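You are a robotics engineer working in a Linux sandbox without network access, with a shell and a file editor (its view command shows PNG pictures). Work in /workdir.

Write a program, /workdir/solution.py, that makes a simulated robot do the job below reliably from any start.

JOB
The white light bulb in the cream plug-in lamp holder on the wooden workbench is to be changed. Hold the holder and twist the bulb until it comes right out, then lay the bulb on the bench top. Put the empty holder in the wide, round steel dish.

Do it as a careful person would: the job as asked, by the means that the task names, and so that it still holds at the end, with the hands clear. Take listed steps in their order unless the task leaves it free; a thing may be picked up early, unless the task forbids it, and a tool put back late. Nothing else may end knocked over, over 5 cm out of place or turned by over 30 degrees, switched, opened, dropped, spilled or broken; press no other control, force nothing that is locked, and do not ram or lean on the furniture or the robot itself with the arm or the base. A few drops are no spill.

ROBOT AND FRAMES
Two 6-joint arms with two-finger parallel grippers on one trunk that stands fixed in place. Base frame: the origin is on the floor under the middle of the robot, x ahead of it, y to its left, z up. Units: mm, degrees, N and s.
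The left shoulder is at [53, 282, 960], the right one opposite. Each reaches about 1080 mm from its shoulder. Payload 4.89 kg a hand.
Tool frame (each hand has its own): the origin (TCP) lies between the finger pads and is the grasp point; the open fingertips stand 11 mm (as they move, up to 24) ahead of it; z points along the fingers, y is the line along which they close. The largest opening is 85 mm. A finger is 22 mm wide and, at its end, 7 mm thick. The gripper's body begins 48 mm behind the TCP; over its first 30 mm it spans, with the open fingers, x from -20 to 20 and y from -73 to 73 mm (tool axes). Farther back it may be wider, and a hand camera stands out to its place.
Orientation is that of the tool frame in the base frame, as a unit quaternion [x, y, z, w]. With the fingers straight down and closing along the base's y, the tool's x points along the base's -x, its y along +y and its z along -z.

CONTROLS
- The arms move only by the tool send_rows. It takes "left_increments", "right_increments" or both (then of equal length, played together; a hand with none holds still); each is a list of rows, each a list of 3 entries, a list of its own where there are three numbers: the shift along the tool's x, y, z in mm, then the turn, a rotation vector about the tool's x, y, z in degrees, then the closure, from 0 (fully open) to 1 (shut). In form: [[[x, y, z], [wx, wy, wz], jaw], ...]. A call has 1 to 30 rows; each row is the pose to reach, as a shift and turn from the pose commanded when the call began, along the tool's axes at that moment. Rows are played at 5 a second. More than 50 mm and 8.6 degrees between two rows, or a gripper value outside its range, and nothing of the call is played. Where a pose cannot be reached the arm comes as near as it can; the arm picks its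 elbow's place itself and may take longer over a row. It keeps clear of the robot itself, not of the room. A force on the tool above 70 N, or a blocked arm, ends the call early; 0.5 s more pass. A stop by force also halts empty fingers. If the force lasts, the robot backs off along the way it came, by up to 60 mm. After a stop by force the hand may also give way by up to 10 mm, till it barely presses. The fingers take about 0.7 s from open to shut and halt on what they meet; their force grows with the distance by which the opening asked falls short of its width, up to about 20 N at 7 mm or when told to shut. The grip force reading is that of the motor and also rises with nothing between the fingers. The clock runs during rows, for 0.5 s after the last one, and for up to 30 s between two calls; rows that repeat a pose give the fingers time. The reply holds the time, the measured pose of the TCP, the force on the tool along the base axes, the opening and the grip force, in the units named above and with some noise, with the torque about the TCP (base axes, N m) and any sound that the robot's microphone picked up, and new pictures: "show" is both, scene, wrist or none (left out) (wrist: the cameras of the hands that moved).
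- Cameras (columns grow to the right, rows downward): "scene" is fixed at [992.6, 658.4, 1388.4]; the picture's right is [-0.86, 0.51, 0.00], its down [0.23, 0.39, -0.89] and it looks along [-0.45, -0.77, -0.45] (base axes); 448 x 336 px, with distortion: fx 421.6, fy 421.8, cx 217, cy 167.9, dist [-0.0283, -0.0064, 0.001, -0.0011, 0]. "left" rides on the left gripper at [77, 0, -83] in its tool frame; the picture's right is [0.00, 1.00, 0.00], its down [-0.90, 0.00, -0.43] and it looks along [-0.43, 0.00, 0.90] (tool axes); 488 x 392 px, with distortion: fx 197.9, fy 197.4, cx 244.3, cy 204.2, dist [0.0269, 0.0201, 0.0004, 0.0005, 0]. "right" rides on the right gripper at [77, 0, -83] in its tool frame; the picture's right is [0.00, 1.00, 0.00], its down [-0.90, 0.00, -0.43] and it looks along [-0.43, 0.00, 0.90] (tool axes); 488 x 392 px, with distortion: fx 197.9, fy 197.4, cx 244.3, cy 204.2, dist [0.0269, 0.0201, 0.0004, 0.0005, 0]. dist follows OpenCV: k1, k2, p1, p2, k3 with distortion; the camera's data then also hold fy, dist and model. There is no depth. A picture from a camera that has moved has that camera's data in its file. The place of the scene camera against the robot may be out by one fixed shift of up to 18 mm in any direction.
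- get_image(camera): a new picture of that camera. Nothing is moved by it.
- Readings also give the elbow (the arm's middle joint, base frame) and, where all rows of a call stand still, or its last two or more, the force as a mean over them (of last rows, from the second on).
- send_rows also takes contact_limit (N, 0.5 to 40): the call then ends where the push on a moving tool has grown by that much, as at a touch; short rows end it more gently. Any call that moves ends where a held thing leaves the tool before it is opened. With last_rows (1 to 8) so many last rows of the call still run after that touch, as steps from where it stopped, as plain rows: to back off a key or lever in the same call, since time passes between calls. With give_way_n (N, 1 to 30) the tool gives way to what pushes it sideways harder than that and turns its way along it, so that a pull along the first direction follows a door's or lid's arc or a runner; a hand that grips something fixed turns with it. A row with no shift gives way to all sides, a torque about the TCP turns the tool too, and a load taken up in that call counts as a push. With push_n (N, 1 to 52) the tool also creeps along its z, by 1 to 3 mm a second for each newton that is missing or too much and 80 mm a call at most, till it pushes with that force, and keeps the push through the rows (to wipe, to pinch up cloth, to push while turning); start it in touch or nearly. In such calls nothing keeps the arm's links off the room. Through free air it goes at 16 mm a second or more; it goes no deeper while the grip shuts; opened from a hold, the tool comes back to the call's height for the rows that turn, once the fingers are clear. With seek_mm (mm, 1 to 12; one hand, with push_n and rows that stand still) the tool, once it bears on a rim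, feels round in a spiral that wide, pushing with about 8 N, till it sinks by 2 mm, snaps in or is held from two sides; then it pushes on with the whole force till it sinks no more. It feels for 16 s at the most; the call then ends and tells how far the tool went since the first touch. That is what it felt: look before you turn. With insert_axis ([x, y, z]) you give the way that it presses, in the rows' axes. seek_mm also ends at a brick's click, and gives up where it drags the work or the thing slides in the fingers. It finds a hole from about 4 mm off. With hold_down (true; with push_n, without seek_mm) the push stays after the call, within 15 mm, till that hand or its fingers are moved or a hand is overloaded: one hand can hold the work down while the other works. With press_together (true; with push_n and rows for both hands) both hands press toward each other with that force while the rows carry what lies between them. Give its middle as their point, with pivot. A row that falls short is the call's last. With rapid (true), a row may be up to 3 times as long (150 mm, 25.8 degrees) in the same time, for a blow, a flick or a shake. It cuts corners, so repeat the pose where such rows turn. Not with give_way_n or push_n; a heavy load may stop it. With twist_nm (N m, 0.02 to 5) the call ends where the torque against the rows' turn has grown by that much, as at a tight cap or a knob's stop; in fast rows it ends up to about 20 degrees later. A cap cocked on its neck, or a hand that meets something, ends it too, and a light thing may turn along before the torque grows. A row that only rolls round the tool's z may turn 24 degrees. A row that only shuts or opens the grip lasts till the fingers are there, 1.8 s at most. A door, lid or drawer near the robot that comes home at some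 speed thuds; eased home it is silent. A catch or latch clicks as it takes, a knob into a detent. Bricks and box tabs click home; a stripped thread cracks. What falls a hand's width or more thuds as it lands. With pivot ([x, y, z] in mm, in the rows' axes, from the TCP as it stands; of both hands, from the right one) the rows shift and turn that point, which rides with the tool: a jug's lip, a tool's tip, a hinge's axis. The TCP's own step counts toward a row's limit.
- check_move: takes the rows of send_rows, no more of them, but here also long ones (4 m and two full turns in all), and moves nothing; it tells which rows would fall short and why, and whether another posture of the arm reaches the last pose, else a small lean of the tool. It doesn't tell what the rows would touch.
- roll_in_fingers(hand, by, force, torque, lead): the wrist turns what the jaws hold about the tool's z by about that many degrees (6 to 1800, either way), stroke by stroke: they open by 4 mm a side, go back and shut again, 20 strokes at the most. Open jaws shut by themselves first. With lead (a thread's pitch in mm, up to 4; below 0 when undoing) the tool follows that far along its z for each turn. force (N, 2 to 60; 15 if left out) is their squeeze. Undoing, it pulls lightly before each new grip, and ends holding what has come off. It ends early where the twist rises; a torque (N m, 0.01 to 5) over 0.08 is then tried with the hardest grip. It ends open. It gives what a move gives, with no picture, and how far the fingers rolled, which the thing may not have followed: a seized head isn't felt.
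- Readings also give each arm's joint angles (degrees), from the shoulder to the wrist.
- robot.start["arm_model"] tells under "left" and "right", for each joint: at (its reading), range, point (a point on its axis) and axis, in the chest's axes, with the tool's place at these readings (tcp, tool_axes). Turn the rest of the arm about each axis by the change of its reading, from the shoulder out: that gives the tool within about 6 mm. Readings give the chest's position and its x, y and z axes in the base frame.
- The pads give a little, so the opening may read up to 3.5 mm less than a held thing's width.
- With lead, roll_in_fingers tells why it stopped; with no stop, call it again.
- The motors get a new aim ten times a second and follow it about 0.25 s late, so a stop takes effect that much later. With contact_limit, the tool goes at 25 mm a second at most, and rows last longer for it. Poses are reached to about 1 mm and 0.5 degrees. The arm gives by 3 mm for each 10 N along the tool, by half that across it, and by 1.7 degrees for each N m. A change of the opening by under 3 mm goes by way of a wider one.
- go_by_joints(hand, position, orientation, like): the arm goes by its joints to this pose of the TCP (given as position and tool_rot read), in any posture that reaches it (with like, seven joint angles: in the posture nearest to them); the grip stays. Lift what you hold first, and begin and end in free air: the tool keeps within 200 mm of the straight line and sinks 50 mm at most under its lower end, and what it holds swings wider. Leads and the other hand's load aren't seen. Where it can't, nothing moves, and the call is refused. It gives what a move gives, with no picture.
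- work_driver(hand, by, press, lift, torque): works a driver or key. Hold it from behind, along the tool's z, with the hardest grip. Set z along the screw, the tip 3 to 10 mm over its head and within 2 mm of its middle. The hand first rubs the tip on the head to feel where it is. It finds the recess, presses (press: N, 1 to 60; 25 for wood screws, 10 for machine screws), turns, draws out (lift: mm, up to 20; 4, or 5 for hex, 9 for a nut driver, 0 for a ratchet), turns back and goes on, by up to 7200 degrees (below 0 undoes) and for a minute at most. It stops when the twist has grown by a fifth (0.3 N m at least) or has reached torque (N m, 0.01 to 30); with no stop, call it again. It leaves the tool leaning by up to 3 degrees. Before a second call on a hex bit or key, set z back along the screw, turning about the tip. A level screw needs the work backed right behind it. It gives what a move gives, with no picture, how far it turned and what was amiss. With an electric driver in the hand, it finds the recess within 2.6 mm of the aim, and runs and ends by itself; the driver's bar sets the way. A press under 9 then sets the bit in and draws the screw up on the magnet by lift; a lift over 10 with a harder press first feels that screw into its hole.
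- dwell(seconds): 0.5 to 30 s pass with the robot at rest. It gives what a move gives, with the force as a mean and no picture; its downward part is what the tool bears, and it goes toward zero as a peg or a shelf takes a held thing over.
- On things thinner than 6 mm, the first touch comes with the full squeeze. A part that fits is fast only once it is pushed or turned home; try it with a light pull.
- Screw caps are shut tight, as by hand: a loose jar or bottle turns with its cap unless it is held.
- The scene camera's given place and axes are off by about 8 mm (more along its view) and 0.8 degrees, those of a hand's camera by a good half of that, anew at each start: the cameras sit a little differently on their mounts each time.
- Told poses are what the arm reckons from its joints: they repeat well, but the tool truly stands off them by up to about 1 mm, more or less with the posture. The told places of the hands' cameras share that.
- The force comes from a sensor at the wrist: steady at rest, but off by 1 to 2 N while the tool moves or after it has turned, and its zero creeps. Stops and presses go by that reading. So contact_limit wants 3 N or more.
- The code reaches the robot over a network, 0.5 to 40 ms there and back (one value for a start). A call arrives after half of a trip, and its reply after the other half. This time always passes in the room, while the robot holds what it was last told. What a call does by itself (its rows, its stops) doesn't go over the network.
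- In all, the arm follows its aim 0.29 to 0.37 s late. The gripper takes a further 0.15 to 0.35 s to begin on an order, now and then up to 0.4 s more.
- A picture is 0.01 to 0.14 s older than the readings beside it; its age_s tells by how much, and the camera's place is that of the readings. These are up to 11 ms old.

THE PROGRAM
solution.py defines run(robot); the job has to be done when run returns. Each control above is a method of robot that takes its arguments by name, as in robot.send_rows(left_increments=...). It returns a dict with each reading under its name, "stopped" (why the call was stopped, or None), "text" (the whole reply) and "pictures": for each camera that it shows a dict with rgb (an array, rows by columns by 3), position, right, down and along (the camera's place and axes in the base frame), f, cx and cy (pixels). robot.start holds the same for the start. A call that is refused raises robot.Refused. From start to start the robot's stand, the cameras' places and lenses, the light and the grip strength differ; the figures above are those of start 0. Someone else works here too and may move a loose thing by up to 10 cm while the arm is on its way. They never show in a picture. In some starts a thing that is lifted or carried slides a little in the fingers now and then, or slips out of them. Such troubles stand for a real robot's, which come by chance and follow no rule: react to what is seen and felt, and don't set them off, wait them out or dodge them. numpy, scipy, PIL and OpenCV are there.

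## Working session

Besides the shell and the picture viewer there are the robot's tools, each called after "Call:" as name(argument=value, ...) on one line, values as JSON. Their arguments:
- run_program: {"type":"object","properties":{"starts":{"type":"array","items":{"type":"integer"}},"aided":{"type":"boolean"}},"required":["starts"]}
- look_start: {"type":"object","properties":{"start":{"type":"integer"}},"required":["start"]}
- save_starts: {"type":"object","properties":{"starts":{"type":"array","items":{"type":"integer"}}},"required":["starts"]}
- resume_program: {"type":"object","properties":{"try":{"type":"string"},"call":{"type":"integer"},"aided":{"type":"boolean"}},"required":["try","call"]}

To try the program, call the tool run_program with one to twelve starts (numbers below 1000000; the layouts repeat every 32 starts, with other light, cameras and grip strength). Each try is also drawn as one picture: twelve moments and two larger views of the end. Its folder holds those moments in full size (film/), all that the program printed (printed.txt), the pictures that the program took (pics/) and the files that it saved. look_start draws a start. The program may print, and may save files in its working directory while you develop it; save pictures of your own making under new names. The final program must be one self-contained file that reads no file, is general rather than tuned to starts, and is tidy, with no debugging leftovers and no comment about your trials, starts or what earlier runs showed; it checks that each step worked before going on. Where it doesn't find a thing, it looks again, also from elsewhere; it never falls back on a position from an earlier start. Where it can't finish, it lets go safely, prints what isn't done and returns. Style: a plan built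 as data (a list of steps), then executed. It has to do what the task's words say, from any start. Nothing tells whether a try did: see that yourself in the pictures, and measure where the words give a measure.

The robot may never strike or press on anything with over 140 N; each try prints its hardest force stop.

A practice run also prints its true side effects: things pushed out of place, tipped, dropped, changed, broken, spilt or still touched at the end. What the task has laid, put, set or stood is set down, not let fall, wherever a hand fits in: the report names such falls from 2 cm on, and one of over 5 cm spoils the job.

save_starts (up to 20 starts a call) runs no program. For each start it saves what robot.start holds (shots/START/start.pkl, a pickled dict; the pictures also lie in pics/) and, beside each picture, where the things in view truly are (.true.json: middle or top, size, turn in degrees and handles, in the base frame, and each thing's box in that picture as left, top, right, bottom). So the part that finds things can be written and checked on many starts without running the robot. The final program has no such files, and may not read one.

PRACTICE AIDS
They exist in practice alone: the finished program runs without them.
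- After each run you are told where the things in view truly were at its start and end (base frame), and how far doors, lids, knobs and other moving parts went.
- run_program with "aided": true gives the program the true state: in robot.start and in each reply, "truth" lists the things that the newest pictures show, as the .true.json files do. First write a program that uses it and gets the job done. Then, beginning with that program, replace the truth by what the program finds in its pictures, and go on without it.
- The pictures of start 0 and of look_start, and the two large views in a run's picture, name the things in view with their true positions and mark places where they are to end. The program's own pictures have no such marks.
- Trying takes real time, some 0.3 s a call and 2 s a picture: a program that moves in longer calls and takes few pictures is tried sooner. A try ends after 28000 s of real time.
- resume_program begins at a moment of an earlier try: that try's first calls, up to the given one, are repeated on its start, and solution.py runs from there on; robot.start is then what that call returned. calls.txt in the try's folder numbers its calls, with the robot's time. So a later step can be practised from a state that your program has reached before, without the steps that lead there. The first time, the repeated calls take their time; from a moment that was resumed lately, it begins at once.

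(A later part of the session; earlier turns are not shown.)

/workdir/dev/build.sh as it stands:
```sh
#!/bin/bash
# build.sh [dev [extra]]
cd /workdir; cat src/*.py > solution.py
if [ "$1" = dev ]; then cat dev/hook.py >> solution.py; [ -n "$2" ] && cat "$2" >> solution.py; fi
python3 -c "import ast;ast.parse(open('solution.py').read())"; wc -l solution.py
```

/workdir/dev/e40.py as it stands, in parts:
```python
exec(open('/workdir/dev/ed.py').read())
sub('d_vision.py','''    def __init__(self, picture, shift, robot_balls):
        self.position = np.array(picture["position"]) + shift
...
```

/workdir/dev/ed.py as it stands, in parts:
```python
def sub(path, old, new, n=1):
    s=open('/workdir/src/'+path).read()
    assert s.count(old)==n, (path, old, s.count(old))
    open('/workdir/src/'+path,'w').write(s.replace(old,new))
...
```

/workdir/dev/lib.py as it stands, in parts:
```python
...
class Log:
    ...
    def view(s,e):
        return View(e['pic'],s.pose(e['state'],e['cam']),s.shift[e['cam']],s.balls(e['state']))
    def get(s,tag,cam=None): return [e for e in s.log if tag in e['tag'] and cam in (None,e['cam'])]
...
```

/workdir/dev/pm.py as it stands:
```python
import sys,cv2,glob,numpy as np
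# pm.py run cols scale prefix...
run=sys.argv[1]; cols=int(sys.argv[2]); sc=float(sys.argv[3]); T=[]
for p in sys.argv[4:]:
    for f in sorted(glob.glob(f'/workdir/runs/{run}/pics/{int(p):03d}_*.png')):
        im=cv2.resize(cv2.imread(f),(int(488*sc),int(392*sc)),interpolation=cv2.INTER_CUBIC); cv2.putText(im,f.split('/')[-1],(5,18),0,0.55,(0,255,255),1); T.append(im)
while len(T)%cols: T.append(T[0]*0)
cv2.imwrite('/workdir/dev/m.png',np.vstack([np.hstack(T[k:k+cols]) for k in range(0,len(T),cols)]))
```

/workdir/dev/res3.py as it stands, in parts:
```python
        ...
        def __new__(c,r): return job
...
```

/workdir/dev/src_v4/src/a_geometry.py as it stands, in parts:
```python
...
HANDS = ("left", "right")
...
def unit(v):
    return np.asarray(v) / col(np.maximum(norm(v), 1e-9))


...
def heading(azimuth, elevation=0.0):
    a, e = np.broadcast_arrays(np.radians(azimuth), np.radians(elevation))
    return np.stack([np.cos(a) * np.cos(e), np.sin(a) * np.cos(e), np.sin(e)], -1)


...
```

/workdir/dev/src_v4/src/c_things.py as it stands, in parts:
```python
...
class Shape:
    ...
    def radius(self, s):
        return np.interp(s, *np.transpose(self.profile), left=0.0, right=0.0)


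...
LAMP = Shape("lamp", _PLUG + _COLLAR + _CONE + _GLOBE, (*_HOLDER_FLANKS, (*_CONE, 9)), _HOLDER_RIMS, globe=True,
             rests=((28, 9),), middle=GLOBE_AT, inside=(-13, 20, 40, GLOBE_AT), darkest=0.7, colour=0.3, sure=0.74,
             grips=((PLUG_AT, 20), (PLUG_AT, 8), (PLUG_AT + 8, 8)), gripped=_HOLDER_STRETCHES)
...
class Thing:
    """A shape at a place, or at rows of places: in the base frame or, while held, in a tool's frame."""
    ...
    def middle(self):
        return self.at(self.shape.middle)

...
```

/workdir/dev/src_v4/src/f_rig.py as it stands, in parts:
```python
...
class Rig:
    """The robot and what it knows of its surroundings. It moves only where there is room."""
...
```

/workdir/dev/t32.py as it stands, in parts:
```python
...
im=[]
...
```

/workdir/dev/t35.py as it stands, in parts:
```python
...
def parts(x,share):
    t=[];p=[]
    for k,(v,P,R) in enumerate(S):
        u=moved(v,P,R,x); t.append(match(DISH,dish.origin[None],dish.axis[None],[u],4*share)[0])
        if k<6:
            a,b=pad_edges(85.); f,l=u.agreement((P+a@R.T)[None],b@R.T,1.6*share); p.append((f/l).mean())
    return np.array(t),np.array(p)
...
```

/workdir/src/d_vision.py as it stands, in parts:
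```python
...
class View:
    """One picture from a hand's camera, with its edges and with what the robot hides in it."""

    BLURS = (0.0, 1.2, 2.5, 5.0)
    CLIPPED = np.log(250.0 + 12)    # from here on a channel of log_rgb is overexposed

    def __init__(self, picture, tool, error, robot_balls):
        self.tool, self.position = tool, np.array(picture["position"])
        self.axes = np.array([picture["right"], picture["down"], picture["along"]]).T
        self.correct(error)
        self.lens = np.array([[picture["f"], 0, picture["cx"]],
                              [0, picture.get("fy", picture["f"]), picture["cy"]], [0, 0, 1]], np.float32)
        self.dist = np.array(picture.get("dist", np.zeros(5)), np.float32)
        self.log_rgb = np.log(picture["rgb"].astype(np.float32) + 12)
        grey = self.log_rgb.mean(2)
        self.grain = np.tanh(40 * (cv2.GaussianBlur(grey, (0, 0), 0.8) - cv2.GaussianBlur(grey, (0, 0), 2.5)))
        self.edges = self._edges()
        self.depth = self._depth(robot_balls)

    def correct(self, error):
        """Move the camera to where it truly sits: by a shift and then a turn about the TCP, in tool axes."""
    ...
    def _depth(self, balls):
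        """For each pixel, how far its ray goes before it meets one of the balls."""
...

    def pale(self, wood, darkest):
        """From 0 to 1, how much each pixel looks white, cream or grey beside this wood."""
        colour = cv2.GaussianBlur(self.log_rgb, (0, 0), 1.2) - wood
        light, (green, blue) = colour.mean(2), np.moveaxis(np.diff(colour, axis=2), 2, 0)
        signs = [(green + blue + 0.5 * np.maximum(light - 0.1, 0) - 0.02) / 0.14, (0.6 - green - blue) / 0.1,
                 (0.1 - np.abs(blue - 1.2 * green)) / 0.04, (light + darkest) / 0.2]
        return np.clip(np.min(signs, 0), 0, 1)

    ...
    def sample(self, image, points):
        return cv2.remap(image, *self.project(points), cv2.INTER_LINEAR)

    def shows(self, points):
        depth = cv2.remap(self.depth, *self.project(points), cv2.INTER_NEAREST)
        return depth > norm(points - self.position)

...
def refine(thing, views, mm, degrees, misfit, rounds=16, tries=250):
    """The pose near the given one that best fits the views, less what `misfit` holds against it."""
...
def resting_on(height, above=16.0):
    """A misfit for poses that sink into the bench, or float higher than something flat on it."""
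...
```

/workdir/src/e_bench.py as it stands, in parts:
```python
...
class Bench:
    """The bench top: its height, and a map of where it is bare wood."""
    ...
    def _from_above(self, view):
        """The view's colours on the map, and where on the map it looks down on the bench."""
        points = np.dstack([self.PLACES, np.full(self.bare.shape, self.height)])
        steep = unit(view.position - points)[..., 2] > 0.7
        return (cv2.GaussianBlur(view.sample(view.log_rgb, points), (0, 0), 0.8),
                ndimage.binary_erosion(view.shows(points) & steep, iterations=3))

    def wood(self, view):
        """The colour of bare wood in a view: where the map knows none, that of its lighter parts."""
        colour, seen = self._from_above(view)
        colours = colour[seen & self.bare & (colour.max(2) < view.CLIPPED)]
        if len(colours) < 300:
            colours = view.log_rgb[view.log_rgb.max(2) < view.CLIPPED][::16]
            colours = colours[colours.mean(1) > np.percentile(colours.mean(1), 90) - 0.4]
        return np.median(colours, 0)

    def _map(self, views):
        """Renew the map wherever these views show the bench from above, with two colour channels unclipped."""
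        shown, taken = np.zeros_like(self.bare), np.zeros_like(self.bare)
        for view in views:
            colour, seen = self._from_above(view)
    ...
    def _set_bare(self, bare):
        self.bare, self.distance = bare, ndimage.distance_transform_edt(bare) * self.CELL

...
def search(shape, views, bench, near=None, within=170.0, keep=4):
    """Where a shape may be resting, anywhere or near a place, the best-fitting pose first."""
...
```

View /workdir/dev/m.png

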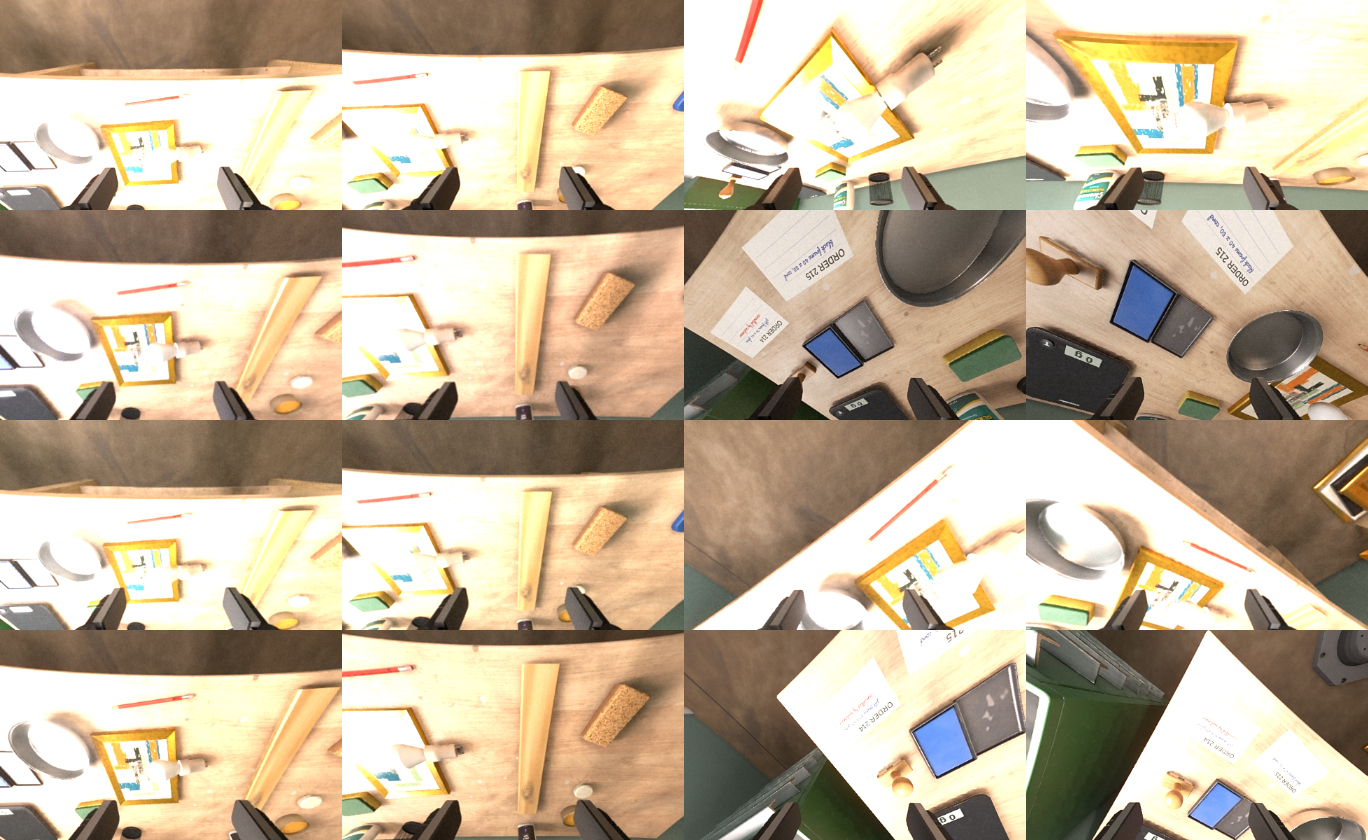

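```bash
cd /workdir && cat > dev/t_v2.py <<'E'
exec(open('/workdir/dev/lib.py').read())
T=[]
for s,X in ((3010,923),(3013,923),(3009,973),(3012,973)):
    L=Log(f'037_start{s}'); b=Bench.__new__(Bench); b.height=L.d['bench'][0]; b._set_bare(L.d['bench'][1])
    ax=heading(-89,14.5); true=Thing(LAMP,np.array([X,132,901.])+40*ax,ax); row=[];row2=[]
    for i,e in enumerate(L.log):
        v=L.view(e)
        if not v.shows(true.middle()[None,None]).all() or unit(v.position-true.middle())[2]<0.7: continue
        w=b.wood(v); p=v.pale(w,LAMP.darkest); f=refine(true,[v],2.,2.,resting_on(b.height))
        pm=v.sample(p,(true.middle()+LAMP.radius(LAMP.middle)*heading([0,90,180,270])/2)[None]).mean()
        if len(row)<8: print(s,i,e['cam'],e['tag'][-22:],'wood',(np.exp(w)-12).round(),'edges %.2f'%f.match,'pale mid %.2f'%pm)
        if len(row)<4:
            row.append(cv2.resize(e['pic']['rgb'][:260,:,::-1],None,fx=.7,fy=.7)); row2.append(cv2.resize(np.dstack([p[:260]*255]*3).astype(np.uint8),None,fx=.7,fy=.7))
        else: row.append(None)
    T+=[np.hstack(row[:4]),np.hstack(row2[:4])]
cv2.imwrite('/workdir/dev/m.png',np.vstack(T[:4]+T[4:6]))
E
python3 dev/t_v2.py; grep -n "^LAMP\|^HOLDER\|^BULB\|^DISH " -A3 src/*.py | cut -c1-200 | head -30
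```

```text
3010 0 left survey/overview wood [156. 159. 140.] edges 0.45 pale mid 0.00
3010 3 right survey/overview wood [201. 169. 136.] edges 0.67 pale mid 1.00
3010 12 left laces_to_look/overview wood [198. 157. 133.] edges 0.48 pale mid 0.13
3010 14 right laces_to_look/overview wood [202. 166. 132.] edges 0.65 pale mid 1.00
3010 16 left e_lamp/find/close_look wood [156. 163. 147.] edges 0.55 pale mid 0.11
3010 17 left e_lamp/find/close_look wood [165. 168. 150.] edges 0.54 pale mid 0.00
3010 18 left laces_to_look/overview wood [242. 188. 151.] edges 0.38 pale mid 0.49
3010 19 left laces_to_look/overview wood [165. 156. 140.] edges 0.45 pale mid 1.00
3013 0 left survey/overview wood [150. 153. 129.] edges 0.52 pale mid 0.00
3013 3 right survey/overview wood [157. 141. 120.] edges 0.60 pale mid 1.00
3013 12 left laces_to_look/overview wood [205. 158. 117.] edges 0.60 pale mid 0.90
3013 14 left e_lamp/find/close_look wood [199. 163. 131.] edges 0.68 pale mid 0.97
3013 15 left e_lamp/find/close_look wood [183. 152. 123.] edges 0.70 pale mid 1.00
3013 16 right laces_to_look/overview wood [206. 192. 175.] edges 0.62 pale mid 1.00
3013 18 left e_lamp/find/close_look wood [153. 156. 133.] edges 0.68 pale mid 0.00
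3013 19 left e_lamp/find/close_look wood [153. 155. 129.] edges 0.68 pale mid 0.00
3009 0 left survey/overview wood [186. 156. 130.] edges 0.33 pale mid 1.00
3009 3 right survey/overview wood [227. 185. 147.] edges 0.61 pale mid 1.00
3009 8 left e_lamp/find/close_look wood [179. 186. 162.] edges 0.55 pale mid 0.15
3009 9 left e_lamp/find/close_look wood [171. 177. 151.] edges 0.58 pale mid 0.00
3009 10 left e_lamp/find/close_look wood [177. 184. 162.] edges 0.53 pale mid 0.13
3009 11 left e_lamp/find/close_look wood [169. 173. 147.] edges 0.58 pale mid 0.00
3009 12 left laces_to_look/overview wood [177. 162. 132.] edges 0.42 pale mid 0.44
3009 14 right laces_to_look/overview wood [193. 154. 121.] edges 0.62 pale mid 1.00
3012 0 left survey/overview wood [131. 110.  87.] edges 0.31 pale mid 1.00
3012 3 right survey/overview wood [150. 123.  98.] edges 0.24 pale mid 1.00
3012 12 left laces_to_look/overview wood [111.  93.  74.] edges 0.39 pale mid 1.00
3012 14 right laces_to_look/overview wood [130. 106.  84.] edges 0.25 pale mid 1.00
3012 20 left laces_to_look/overview wood [110.  92.  72.] edges 0.40 pale mid 1.00
3012 21 left laces_to_look/overview wood [165. 165. 141.] edges 0.40 pale mid 0.00
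3012 23 right e_lamp/find/close_look wood [141. 112.  84.] edges 0.41 pale mid 1.00
3012 36 left laces_to_look/overview wood [126. 106.  83.] edges 0.34 pale mid 1.00
src/c_things.py:38:HOLDER = Shape("holder", _PLUG + _COLLAR, _HOLDER_FLANKS, _HOLDER_RIMS, globe=False,
src/c_things.py-39-               rests=((21, 4), (0, -90)), middle=-38.0, inside=(-55, -35, -12), darkest=1.2, colour=0.1, sure=0.52,
src/c_things.py-40-               grips=((PLUG_AT, 20), (PLUG_AT, 8), (COLLAR_AT, 10)), gripped=_HOLDER_STRETCHES)
src/c_things.py:41:BULB = Shape("bulb", _CAP + _CONE + _GLOBE, ((*_CONE, 9), (*_CAP, 4)), ((_CAP[0], 10), (_CONE[0], 10)), globe=True,
src/c_things.py-42-             rests=((15, 16), (53, -25), (80, -65), (85, -90)), middle=GLOBE_AT, inside=(20, 40, GLOBE_AT),
src/c_things.py-43-             darkest=0.7, colour=0.3, sure=0.72, grips=((GLOBE_AT, 25), (GLOBE_AT, 10)),
src/c_things.py-44-             gripped=((GLOBE_AT, GLOBE_AT),))
src/c_things.py:45:LAMP = Shape("lamp", _PLUG + _COLLAR + _CONE + _GLOBE, (*_HOLDER_FLANKS, (*_CONE, 9)), _HOLDER_RIMS, globe=True,
src/c_things.py-46-             rests=((28, 9),), middle=GLOBE_AT, inside=(-13, 20, 40, GLOBE_AT), darkest=0.7, colour=0.3, sure=0.74,
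src/c_things.py-47-             grips=((PLUG_AT, 20), (PLUG_AT, 8), (PLUG_AT + 8, 8)), gripped=_HOLDER_STRETCHES)
src/c_things.py:48:DISH = Shape("dish", ((0.0, 60.0), (2.0, 60.0)), (), (((DISH_HEIGHT, DISH_RADIUS), 48),), globe=False,
src/c_things.py-49-             rests=((0, 90),), middle=1.0, inside=(1,), darkest=2.5, colour=0.3, sure=0.72)
src/c_things.py-50-
src/c_things.py-51-
```

View /workdir/dev/m.png

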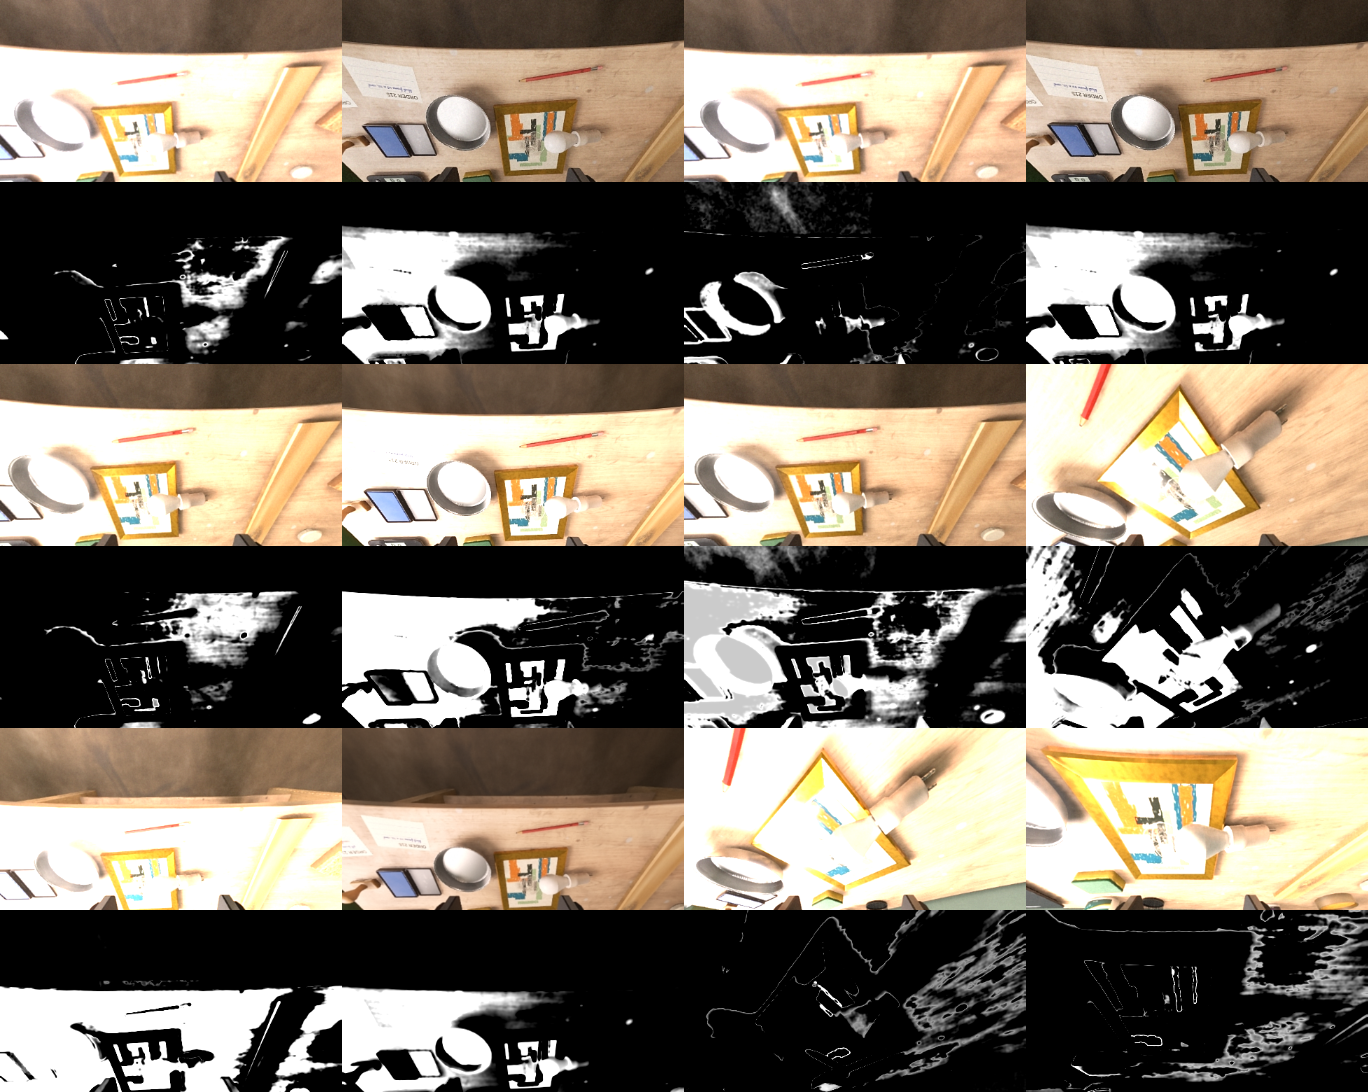

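```bash
cd /workdir && cat > /tmp/e.py <<'E'
exec(open('/workdir/dev/ed.py').read())
sub('e_bench.py','''        """The colour of bare wood in a view: where the map knows none, that of its lighter parts."""
        colour, seen = self._from_above(view)
        colours = colour[seen & self.bare & (colour.max(2) < view.CLIPPED)]
        if len(colours) < 300:
            colours = view.log_rgb[view.log_rgb.max(2) < view.CLIPPED][::16]
            colours = colours[colours.mean(1) > np.percentile(colours.mean(1), 90) - 0.4]
        return np.median(colours, 0)
''','''        """The colour of bare wood in a view: where the map knows none, that of its lighter parts.

        Red is the first channel to be overexposed, and is then reckoned from the other two.
        """
        colour, seen = self._from_above(view)
        colours = colour[seen & self.bare & (colour[..., 1] < view.CLIPPED)]
        if len(colours) < 300:
            colours = view.log_rgb[view.log_rgb[..., 1] < view.CLIPPED][::16]
            colours = colours[colours.mean(1) > np.percentile(colours.mean(1), 90) - 0.4]
        red, green, blue = colours.T
        return np.median([np.where(red < view.CLIPPED, red, np.maximum(red, 2 * green - blue)), green, blue], 1)
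''')
E
python3 /tmp/e.py; cat > dev/t_v3.py <<'E'
exec(open('/workdir/dev/lib.py').read())
T=[]
for s,X in ((3010,923),(3013,923),(3009,973),(3012,973),(3008,873),(3011,873)):
    L=Log(f'037_start{s}'); pairs=[[L.view(e) for e in L.get('survey',h)[:2]] for h in HANDS]; b=Bench(pairs)
    print(s,'h',b.height,'wood',[(np.exp(b.wood(v))-12).round() for v in sum(pairs,[])])
    t=time.time(); print('  hints',[(f.middle().round(),round(f.match,2)) for f in search(LAMP,sum(pairs,[]),b)[:2]],'%.0fs'%(time.time()-t))
    T.append((b.bare*120+np.minimum(b.distance,60)*2).astype(np.uint8)[55:185])
    mid=np.array([X,42,920.]); C=[L.view(e) for e in L.get('find/close_look','left')]
    for k in range(0,len(C)-1,2):
        if all(v.shows(mid[None,None]).all() and unit(v.position-mid)[2]>0.75 for v in C[k:k+2]):
            print('  close',[(f.middle().round(),round(f.match,2)) for f in search(LAMP,C[k:k+2],b,mid)[:2]]); break
cv2.imwrite('/workdir/dev/m.png',np.vstack([np.hstack(T[:3]),np.hstack(T[3:])]))
E
python3 dev/t_v3.py
```

```text
3010 h 880.0 wood [array([295., 233., 186.], dtype=float32), array([256., 207., 166.], dtype=float32), array([202., 169., 137.], dtype=float32), array([215., 185., 155.], dtype=float32)]
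  hints [(array([921.,  40., 928.]), np.float64(0.8)), (array([923.,  41., 926.]), np.float64(0.62))] 9s
  close [(array([924.,  40., 926.]), np.float64(0.72)), (array([ 868., -120.,  947.]), np.float64(0.67))]
3013 h 884.0 wood [array([308., 238., 183.], dtype=float32), array([272., 208., 156.], dtype=float32), array([303., 243., 194.], dtype=float32), array([298., 243., 197.], dtype=float32)]
  hints [(array([924.,  42., 928.]), np.float64(0.72)), (array([926.,  41., 927.]), np.float64(0.56))] 10s
  close [(array([925.,  45., 922.]), np.float64(0.61)), (array([870.,   6., 936.]), np.float64(0.48))]
3009 h 881.0 wood [array([211., 196., 154.], dtype=float32), array([304., 233., 178.], dtype=float32), array([227., 185., 147.], dtype=float32), array([224., 188., 158.], dtype=float32)]
  hints [(array([ 946., -334.,  935.]), np.float64(0.51)), (array([ 824., -373.,  909.]), np.float64(0.5))] 8s
3012 h 882.0 wood [array([197., 194., 151.], dtype=float32), array([289., 222., 170.], dtype=float32), array([169., 140., 115.], dtype=float32), array([187., 172., 157.], dtype=float32)]
  hints [(array([1046., -349.,  927.]), np.float64(0.53)), (array([ 959., -340.,  910.]), np.float64(0.51))] 12s
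3008 h 879.5 wood [array([293., 225., 172.], dtype=float32), array([276., 207., 154.], dtype=float32), array([298., 235., 184.], dtype=float32), array([188., 169., 153.], dtype=float32)]
  hints [(array([875.,  40., 925.]), np.float64(0.73)), (array([ 963., -418.,  926.]), np.float64(0.55))] 9s
  close [(array([873.,  41., 927.]), np.float64(0.68)), (array([815., -40., 926.]), np.float64(0.42))]
3011 h 881.0 wood [array([277., 227., 186.], dtype=float32), array([244., 201., 160.], dtype=float32), array([298., 235., 185.], dtype=float32), array([272., 228., 191.], dtype=float32)]
  hints [(array([875.,  40., 923.]), np.float64(0.79)), (array([ 857., -334.,  943.]), np.float64(0.54))] 9s
  close [(array([874.,  40., 925.]), np.float64(0.89)), (array([874.,  40., 925.]), np.float64(0.55))]
```

View /workdir/dev/m.png

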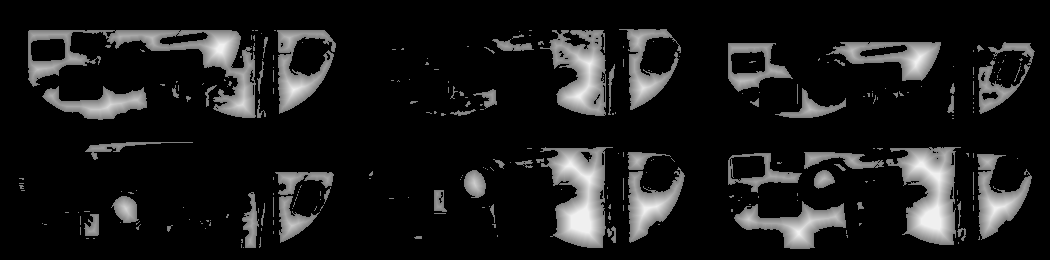

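```bash
cd /workdir && grep -n "log_rgb" src/*.py | cut -c1-150; cat > /tmp/e.py <<'E'
exec(open('/workdir/dev/ed.py').read())
sub('e_bench.py','''        """The colour of bare wood in a view: where the map knows none, that of its lighter parts.

        Red is the first channel to be overexposed, and is then reckoned from the other two.
        """
''','''        """The colour of bare wood in a view: where the map knows none, that of its lighter parts."""
''')
sub('e_bench.py','''        red, green, blue = colours.T
        return np.median([np.where(red < view.CLIPPED, red, np.maximum(red, 2 * green - blue)), green, blue], 1)
''','''        return np.median(colours, 0)
''')
sub('d_vision.py','''        self.depth = self._depth(robot_balls)
''','''        self.depth = self._depth(robot_balls)
        self._restore_red()
''')
sub('d_vision.py','''    def pale(self, wood, darkest):''','''    def _restore_red(self):
        """On wood, red is the first channel to be overexposed. Reckon it there from the other two."""
        red, green, blue = np.moveaxis(self.log_rgb, 2, 0)
        self.log_rgb[..., 0] = np.where(red < self.CLIPPED, red, np.maximum(red, 2 * green - blue))

    def pale(self, wood, darkest):''')
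sub('d_vision.py','''np.log(250.0 + 12)    # from''','''float(np.log(250 + 12))   # from''')
E
python3 /tmp/e.py; python3 dev/t_v3.py | sed 's/array//g; s/, dtype=float32//g; s/np.float64//g'
```

```text
src/d_vision.py:7:    CLIPPED = np.log(250.0 + 12)    # from here on a channel of log_rgb is overexposed
src/d_vision.py:16:        self.log_rgb = np.log(picture["rgb"].astype(np.float32) + 12)
src/d_vision.py:17:        grey = self.log_rgb.mean(2)
src/d_vision.py:31:        smooth = cv2.GaussianBlur(self.log_rgb, (0, 0), 0.8)
src/d_vision.py:44:        rows, columns = self.log_rgb.shape[:2]
src/d_vision.py:59:        colour = cv2.GaussianBlur(self.log_rgb, (0, 0), 1.2) - wood
src/e_bench.py:39:        return (cv2.GaussianBlur(view.sample(view.log_rgb, points), (0, 0), 0.8),
src/e_bench.py:50:            colours = view.log_rgb[view.log_rgb[..., 1] < view.CLIPPED][::16]
3010 h 880.0 wood [([290., 235., 189.]), ([258., 206., 166.]), ([202., 169., 136.]), ([215., 185., 155.])]
  hints [(([921.,  40., 928.]), (0.81)), (([923.,  41., 926.]), (0.62))] 13s
  close [(([924.,  40., 926.]), (0.82)), (([923.,  41., 927.]), (0.53))]
3013 h 884.0 wood [([309., 238., 183.]), ([270., 208., 159.]), ([302., 242., 194.]), ([298., 243., 197.])]
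  hints [(([924.,  42., 928.]), (0.75)), (([752., -40., 912.]), (0.57))] 12s
  close [(([925.,  45., 922.]), (0.64)), (([926.,  39., 919.]), (0.49))]
3009 h 880.0 wood [([214., 201., 156.]), ([303., 232., 177.]), ([227., 185., 147.]), ([224., 188., 158.])]
  hints [(([ 945., -334.,  938.]), (0.51)), (([ 844., -457.,  934.]), (0.51))] 9s
3012 h 878.5 wood [([201., 197., 155.]), ([287., 221., 169.]), ([170., 140., 115.]), ([188., 173., 158.])]
  hints [(([1049., -350.,  925.]), (0.54)), (([1028., -342.,  950.]), (0.52))] 14s
3008 h 880.0 wood [([294., 226., 173.]), ([275., 207., 155.]), ([298., 234., 184.]), ([183., 165., 149.])]
  hints [(([875.,  41., 925.]), (0.81)), (([ 945., -276.,  908.]), (0.55))] 12s
  close [(([873.,  41., 927.]), (0.76)), (([815., -40., 926.]), (0.44))]
3011 h 881.0 wood [([277., 227., 186.]), ([246., 201., 162.]), ([297., 235., 185.]), ([272., 228., 191.])]
  hints [(([875.,  39., 923.]), (0.82)), (([ 850., -515.,  910.]), (0.55))] 10s
  close [(([874.,  40., 925.]), (0.9)), (([880.,  42., 912.]), (0.53))]
```

```bash
cd /workdir && python3 - <<'E'
import cv2,numpy as np,glob
def lvl(im):
    c=np.log(im[::4,::4].reshape(-1,3)+12.); c=c[c.mean(1)>np.percentile(c.mean(1),90)-0.4]; return np.exp(np.median(c,0))-12
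print(lvl(cv2.imread('runs/035_start62345/pics/010_right.png')))
L=[]
for r in sorted(glob.glob('runs/03[1245]*')):
    fs=[f for f in sorted(glob.glob(r+'/pics/*.png')) if not f.split('/')[-1].startswith('000')][:6]
    if len(fs)==6: L+=[lvl(cv2.imread(fs[k]))[0] for k in (0,3)]
print(np.sort(L).round())
E
cat > dev/inj_gain.py <<'E'

_G={}
_call2=Rig.call
def _lvl(im):
    c=np.log(im[::4,::4].reshape(-1,3)+12.); c=c[c.mean(1)>np.percentile(c.mean(1),90)-0.4]; return np.exp(np.median(c,0))[2]-12
def _g(self,control,**a):
    r=_call2(self,control,**a)
    if control=='get_image':
        h=a['camera']; p=self.readings['pictures'][h]
        if h not in _G:
            _G[h]=max(1.0,215/_lvl(p['rgb'])) if h=='left' else 1.0; print('gain',h,round(_G[h],2))
        p['rgb']=np.clip(p['rgb']*_G[h],0,255).astype(np.uint8)
    return r
Rig.call=_g
E
```

```text
[227. 251. 254.]
[ 95. 122. 124. 128. 132. 134. 136. 136. 136. 137. 137. 138. 140. 140.
 141. 142. 142. 142. 142. 143. 143. 144. 144. 145. 146. 147. 147. 147.
 148. 149. 149. 149. 151. 151. 151. 151. 151. 151. 152. 152. 152. 153.
 153. 153. 155. 156. 156. 156. 156. 157. 157. 157. 157. 158. 158. 158.
 158. 158. 158. 159. 159. 160. 160. 161. 163. 163. 163. 164. 164. 164.
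 165. 165. 165. 166. 167. 168. 168. 168. 170. 170. 171. 171. 171. 171.
 172. 173. 174. 176. 176. 178. 178. 179. 182. 186. 191. 227.]
```

```bash
cd /workdir && dev/build.sh dev dev/inj_gain.py
```

```text
1665 solution.py
```

Call:
run_program(starts=[3009,3010,3012,3013,3014,3015])

```text
start 3009: the program ran to its end; ended at 240 s after 75 calls; force stops 0; side effects: none; picture: runs/038_start3009/film.png
truly, at the start (base frame, mm): plug-in lamp holder middle [973.0, 133.0, 901.0], turned 56.0 degrees; steel parts dish middle [930.0, -200.0, 901.0], turned 0.0 degrees; order card middle [843.0, -350.0, 880.0], turned -96.0 degrees; pencil middle [823.0, 30.0, 884.0], turned -82.0 degrees
truly, at the end (base frame, mm): plug-in lamp holder middle [929.0, -200.0, 912.0], turned 106.0 degrees; steel parts dish middle [930.0, -200.0, 901.0], turned 0.0 degrees; order card middle [843.0, -350.0, 880.0], turned -96.0 degrees; order card middle [868.0, -510.0, 880.0], turned -86.0 degrees; light bulb middle [865.0, 212.0, 905.0], turned 27.0 degrees; ink pad middle [998.0, -380.0, 888.0], turned 0.0 degrees; rubber stamp middle [998.0, -510.0, 919.0], turned -85.0 degrees; bare pine moulding middle [1013.0, 350.0, 888.0], turned 90.0 degrees
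truly, parts that move: vice jaw slides from 0 (shut) to 80 (open) mm: -0 at the start, -0 to -0 on the way, -0 at the end; vice screw bar turns from 0 (shut) to 200 (open) degrees: -0 at the start, -0 to -0 on the way, -0 at the end; glass cleaner trigger turns from 0 (shut) to 20 (open) degrees: -0 at the start, -0 to -0 on the way, -0 at the end
gain left 1.48
gain right 1.0
Done: the bulb lies on the bench top and the empty holder is in the dish.

start 3010: the program ran to its end; ended at 237 s after 77 calls; force stops 0; side effects: none; picture: runs/038_start3010/film.png
truly, at the start (base frame, mm): plug-in lamp holder middle [923.0, 133.0, 901.0], turned 56.0 degrees; steel parts dish middle [880.0, -200.0, 901.0], turned 0.0 degrees; order card middle [793.0, -350.0, 880.0], turned -96.0 degrees
truly, at the end (base frame, mm): plug-in lamp holder middle [880.0, -196.0, 912.0], turned 87.0 degrees; steel parts dish middle [880.0, -200.0, 901.0], turned 0.0 degrees; order card middle [793.0, -350.0, 880.0], turned -96.0 degrees; order card middle [818.0, -510.0, 880.0], turned -86.0 degrees; light bulb middle [820.0, 213.0, 905.0], turned 88.0 degrees; ink pad middle [948.0, -380.0, 888.0], turned 0.0 degrees; rubber stamp middle [948.0, -510.0, 919.0], turned -85.0 degrees
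truly, parts that move: vice jaw slides from 0 (shut) to 80 (open) mm: -0 at the start, -0 to -0 on the way, -0 at the end; glass cleaner trigger turns from 0 (shut) to 20 (open) degrees: -0 at the start, -0 to -0 on the way, -0 at the end; parcel scale tare button slides from 0 (shut) to 2 (open) mm: -0 at the start, -0 to -0 on the way, -0 at the end; vice screw bar turns from 0 (shut) to 200 (open) degrees: -0 at the start, -0 to -0 on the way, -0 at the end
gain left 1.44
gain right 1.0
Done: the bulb lies on the bench top and the empty holder is in the dish.

start 3012: the program ran to its end; ended at 232 s after 76 calls; force stops 0; side effects: none; picture: runs/038_start3012/film.png
truly, at the start (base frame, mm): plug-in lamp holder middle [973.0, 133.0, 901.0], turned 56.0 degrees; steel parts dish middle [930.0, -200.0, 901.0], turned 0.0 degrees; order card middle [843.0, -350.0, 880.0], turned -96.0 degrees; pencil middle [823.0, 30.0, 884.0], turned -82.0 degrees
truly, at the end (base frame, mm): plug-in lamp holder middle [932.0, -198.0, 912.0], turned 86.0 degrees; steel parts dish middle [930.0, -200.0, 901.0], turned 0.0 degrees; order card middle [843.0, -350.0, 880.0], turned -96.0 degrees; order card middle [868.0, -510.0, 880.0], turned -86.0 degrees; light bulb middle [868.0, 229.0, 905.0], turned 30.0 degrees; rubber stamp middle [998.0, -510.0, 919.0], turned -85.0 degrees; ink pad middle [998.0, -380.0, 888.0], turned 0.0 degrees; bare pine moulding middle [1013.0, 350.0, 888.0], turned 90.0 degrees
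truly, parts that move: vice jaw slides from 0 (shut) to 80 (open) mm: -0 at the start, -0 to -0 on the way, -0 at the end; vice screw bar turns from 0 (shut) to 200 (open) degrees: -0 at the start, -0 to -0 on the way, -0 at the end; glass cleaner trigger turns from 0 (shut) to 20 (open) degrees: -0 at the start, -0 to -0 on the way, -0 at the end; parcel scale tare button slides from 0 (shut) to 2 (open) mm: -0 at the start, -0 to -0 on the way, -0 at the end
gain left 1.24
gain right 1.0
Done: the bulb lies on the bench top and the empty holder is in the dish.

start 3013: the program ran to its end; ended at 655 s after 240 calls; force stops 0; side effects: none; picture: runs/038_start3013/film.png
truly, at the start (base frame, mm): plug-in lamp holder middle [923.0, 133.0, 901.0], turned 56.0 degrees; steel parts dish middle [880.0, -200.0, 901.0], turned 0.0 degrees; pencil middle [773.0, 30.0, 884.0], turned -82.0 degrees; order card middle [793.0, -350.0, 880.0], turned -96.0 degrees
truly, at the end (base frame, mm): plug-in lamp holder middle [923.0, 133.0, 901.0], turned 56.0 degrees; steel parts dish middle [880.0, -200.0, 901.0], turned 0.0 degrees; order card middle [793.0, -350.0, 880.0], turned -96.0 degrees; order card middle [818.0, -510.0, 880.0], turned -86.0 degrees; sanding block middle [848.0, 510.0, 895.0], turned -20.0 degrees; rubber stamp middle [948.0, -510.0, 919.0], turned -85.0 degrees; ink pad middle [948.0, -380.0, 888.0], turned 0.0 degrees; bare pine moulding middle [963.0, 350.0, 888.0], turned 90.0 degrees; vice jaw middle [733.0, 770.0, 950.0], slid to -0.0 (shut 0.0, open 80.0)
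truly, parts that move: vice jaw slides from 0 (shut) to 80 (open) mm: -0 at the start, -0 to -0 on the way, -0 at the end; glass cleaner trigger turns from 0 (shut) to 20 (open) degrees: -0 at the start, -0 to -0 on the way, -0 at the end; parcel scale tare button slides from 0 (shut) to 2 (open) mm: -0 at the start, -0 to -0 on the way, -0 at the end; vice screw bar turns from 0 (shut) to 200 (open) degrees: -0 at the start, -0 to -0 on the way, -0 at the end
gain left 1.47
gain right 1.0
take the lamp by its holder: the lamp is nowhere to be seen
take the lamp by its holder: the lamp is nowhere to be seen
take the lamp by its holder: the lamp is nowhere to be seen
take the lamp by its holder: the lamp is nowhere to be seen
Not done: take the lamp by its holder; twist the bulb right out; lay the bulb on the bench top; see that the bulb lies there; put the holder in the dish.

start 3014: the program ran to its end; ended at 243 s after 75 calls; force stops 0; side effects: none; picture: runs/038_start3014/film.png
truly, at the start (base frame, mm): plug-in lamp holder middle [873.0, 133.0, 901.0], turned 56.0 degrees; steel parts dish middle [830.0, -200.0, 901.0], turned 0.0 degrees; order card middle [743.0, -350.0, 880.0], turned -96.0 degrees; pencil middle [723.0, 30.0, 884.0], turned -82.0 degrees
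truly, at the end (base frame, mm): plug-in lamp holder middle [832.0, -199.0, 912.0], turned 79.0 degrees; steel parts dish middle [830.0, -200.0, 901.0], turned 0.0 degrees; order card middle [743.0, -350.0, 880.0], turned -96.0 degrees; order card middle [768.0, -510.0, 880.0], turned -86.0 degrees; light bulb middle [750.0, 205.0, 905.0], turned 139.0 degrees; rubber stamp middle [898.0, -510.0, 919.0], turned -85.0 degrees; ink pad middle [898.0, -380.0, 888.0], turned 0.0 degrees; bare pine moulding middle [913.0, 350.0, 888.0], turned 90.0 degrees
truly, parts that move: left finishing bench drawer slides from 0 (shut) to 385 (open) mm: 0 at the start, 0 to 0 on the way, 0 at the end; vice jaw slides from 0 (shut) to 80 (open) mm: -0 at the start, -0 to -0 on the way, -0 at the end; right finishing bench drawer slides from 0 (shut) to 385 (open) mm: 0 at the start, 0 to 0 on the way, 0 at the end; parcel scale tare button slides from 0 (shut) to 2 (open) mm: -0 at the start, -0 to -0 on the way, -0 at the end; vice screw bar turns from 0 (shut) to 200 (open) degrees: -0 at the start, -0 to -0 on the way, -0 at the end; glass cleaner trigger turns from 0 (shut) to 20 (open) degrees: -0 at the start, -0 to -0 on the way, -0 at the end
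gain left 1.46
gain right 1.0
Done: the bulb lies on the bench top and the empty holder is in the dish.

start 3015: the program ran to its end; ended at 231 s after 74 calls; force stops 0; side effects: none; picture: runs/038_start3015/film.png
truly, at the start (base frame, mm): plug-in lamp holder middle [973.0, 133.0, 901.0], turned 56.0 degrees; steel parts dish middle [930.0, -200.0, 901.0], turned 0.0 degrees; order card middle [843.0, -350.0, 880.0], turned -96.0 degrees; sanding block middle [898.0, 510.0, 895.0], turned -20.0 degrees
truly, at the end (base frame, mm): plug-in lamp holder middle [931.0, -198.0, 912.0], turned 96.0 degrees; steel parts dish middle [930.0, -200.0, 901.0], turned 0.0 degrees; order card middle [843.0, -350.0, 880.0], turned -96.0 degrees; order card middle [868.0, -510.0, 880.0], turned -86.0 degrees; light bulb middle [866.0, 181.0, 905.0], turned 29.0 degrees; ink pad middle [998.0, -380.0, 888.0], turned 0.0 degrees; rubber stamp middle [998.0, -510.0, 919.0], turned -85.0 degrees; bare pine moulding middle [1013.0, 350.0, 888.0], turned 90.0 degrees
truly, parts that move: vice jaw slides from 0 (shut) to 80 (open) mm: -0 at the start, -0 to -0 on the way, -0 at the end; vice screw bar turns from 0 (shut) to 200 (open) degrees: -0 at the start, -0 to -0 on the way, -0 at the end; glass cleaner trigger turns from 0 (shut) to 20 (open) degrees: -0 at the start, -0 to -0 on the way, -0 at the end; parcel scale tare button slides from 0 (shut) to 2 (open) mm: -0 at the start, -0 to -0 on the way, -0 at the end
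gain left 1.5
gain right 1.0
Done: the bulb lies on the bench top and the empty holder is in the dish.
```

```bash
cd /workdir && grep -E "SEARCH|SHIFT|STEP" runs/038_start3013/full.txt | head -14 | sed 's/  */ /g; s/err \[[^]]*\]//g' | cut -c1-200; grep -h SHIFT runs/038_*/full.txt; grep -n "def camera_error" -A48 src/d_vision.py; python3 dev/pm.py 038_start3013 3 0.9 2 5 7 10 12 15
```

```text
 0.0 STEP look over the bench bench None
 10.2 SHIFT [ 0.8 2.3 0.8 0.4 -2.2 -0.2] 2.0s
 22.0 SHIFT [-2.3 0.8 5.9 0.1 0.2 0.1] 3.4s
 22.0 SEARCH 21.9s lamp m=0.73 at [923.4 134.7 904.4] az -89 sl 13 | lamp m=0.58 at [1018.3 53.6 905.1] az -173 sl 12 | lamp m=0.50 at [950.4 -55.3 911.4] az 103 sl 9
 22.0 SEARCH 1.5s dish m=0.84 at [ 879.8 -197.5 903.3] az -104 sl 90 | dish m=0.43 at [974.4 -9.9 903.9] az 109 sl 90
 22.0 STEP take the lamp by its holder bench 885.0
 43.5 SEARCH 5.8s lamp m=0.68 at [919.3 139.6 903.8] az -87 sl 10 | lamp m=0.47 at [1015.1 63.6 915.6] az -166 sl 3 | lamp m=0.47 at [920.3 96.4 916.9] az -87 sl 10
 52.5 SEARCH 3.9s lamp m=0.65 at [919.3 139.2 903.8] az -87 sl 11 | lamp m=0.48 at [1014.4 63.6 916. ] az -166 sl 3 | lamp m=0.46 at [919. 96.7 918.5] az -86 sl 10
 61.0 SEARCH 4.9s lamp m=0.70 at [918.1 138. 907. ] az -88 sl 13 | lamp m=0.53 at [ 829.2 -102.6 914.1] az 62 sl 17 | lamp m=0.52 at [1012.7 56.5 903.7] az -172 sl 13
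 72.3 SEARCH 4.8s lamp m=0.82 at [919.5 132.3 911.5] az -90 sl 16 | lamp m=0.57 at [1013.9 54.4 908.9] az -171 sl 14 | lamp m=0.54 at [ 917. -249.8 908.7] az 146 sl 8
 82.3 SEARCH 4.6s lamp m=0.65 at [919.7 139.5 903.6] az -87 sl 11 | lamp m=0.49 at [1015.8 63.2 915.7] az -166 sl 4 | lamp m=0.48 at [937.3 -41.5 922.5] az 99 sl 1
 96.1 SEARCH 2.8s lamp m=0.51 at [ 988.4 -314.2 922.9] az -170 sl 15 | lamp m=0.49 at [ 989.7 -366.4 913.7] az 159 sl 12 | lamp m=0.46 at [ 797.8 -566.2 928.6] az 86 sl -9
 116.4 SEARCH 3.4s lamp m=0.64 at [792.9 -24.6 951.5] az 92 sl -22 | lamp m=0.62 at [744.8 58.1 903.2] az -86 sl 6 | lamp m=0.61 at [797.3 -41.6 943.6] az 93 sl -19
 127.3 SEARCH 3.0s lamp m=0.87 at [920.5 136.8 911.8] az -90 sl 16 | lamp m=0.51 at [950.8 -40.3 918.8] az 108 sl 11 | lamp m=0.50 at [ 810.8 -118.8 903. ] az 96 sl 6
  10.8 SHIFT [-2.6  3.6 -0.7  0.1  0.1  0.6] 2.9s
  23.0 SHIFT [ 0.7  3.3 -4.  -0.4 -0.3 -0.1] 4.7s
  10.5 SHIFT [ 2.2  5.5 -0.7 -0.7  0.  -0. ] 4.6s
  23.1 SHIFT [-6.8 -0.1  5.2  0.2  0.3  0. ] 4.0s
   9.8 SHIFT [-0.5 -3.2 -3.  -0.1 -0.3  0.1] 2.3s
  22.1 SHIFT [-0.1  0.8 -2.2 -0.6  0.1 -0.1] 4.5s
  10.2 SHIFT [ 0.8  2.3  0.8  0.4 -2.2 -0.2] 2.0s
  22.0 SHIFT [-2.3  0.8  5.9  0.1  0.2  0.1] 3.4s
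  10.6 SHIFT [ 5.2  2.  -8.7 -0.1 -0.3 -0. ] 5.4s
  23.2 SHIFT [ -4.   -5.8 -10.   -0.   -0.1   0.8] 2.3s
  10.6 SHIFT [ 3.9  4.7  0.8  0.1  0.1 -0. ] 3.0s
  23.0 SHIFT [-1.6 -0.6 -1.7 -0.2  0.2 -0.1] 4.4s
230:def camera_error(views, level):
231-    """How far a hand's camera sits off its told place, as View.correct takes it.
232-
233-    The shift shows in how it sees its own open finger pads. The turn shows in the last two views, which
234-    look down on this level from one spot, with the hand rolled round between them.
235-    """
236-    edges, directions = pad_edges()
237-    below = np.column_stack(grid(range(-200, 201, 6), range(-200, 201, 6), [level])) + flat(views[-1].position)
238-    below = below[views[-2].shows(below[None])[0] & views[-1].shows(below[None])[0]]
239-
240-    def as_told(view, points, errors):
241-        """Where the told camera would see these points of the tool frame, for rows of errors."""
242-        turned = points @ Rotation.from_rotvec(errors[:, 3:], degrees=True).as_matrix()
243-        return view.tool[0] + (turned - errors[:, None, :3]) @ view.tool[1].T
244-
245-    def pads_fit(errors, share):
246-        fits = [view.agreement(as_told(view, edges, errors), directions @ view.tool[1].T, 1.6 * share)
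247-                for view in views]
248-        return np.mean([found / lengths for found, lengths in fits], (0, 2)) - 0.001 * dot(errors, errors)
249-
250-    def all_fit(errors, share):
251-        a, b = (view.sample(view.grain, as_told(view, (below - view.tool[0]) @ view.tool[1], errors))
252-                for view in views[-2:])
253-        return pads_fit(errors, 0.5 * share) + 2 * dot(a, b) / (norm(a) * norm(b) + 1) - 0.02 * norm(errors[:, 3:])
254-
255-    error = climb(pads_fit, np.zeros(6), [4.0] * 3 + [0.01] * 3, 14, 300)
256-    return climb(all_fit, error, [0.8] * 3 + [1.2, 1.2, 0.4], 16, 300)
257-
258-
```

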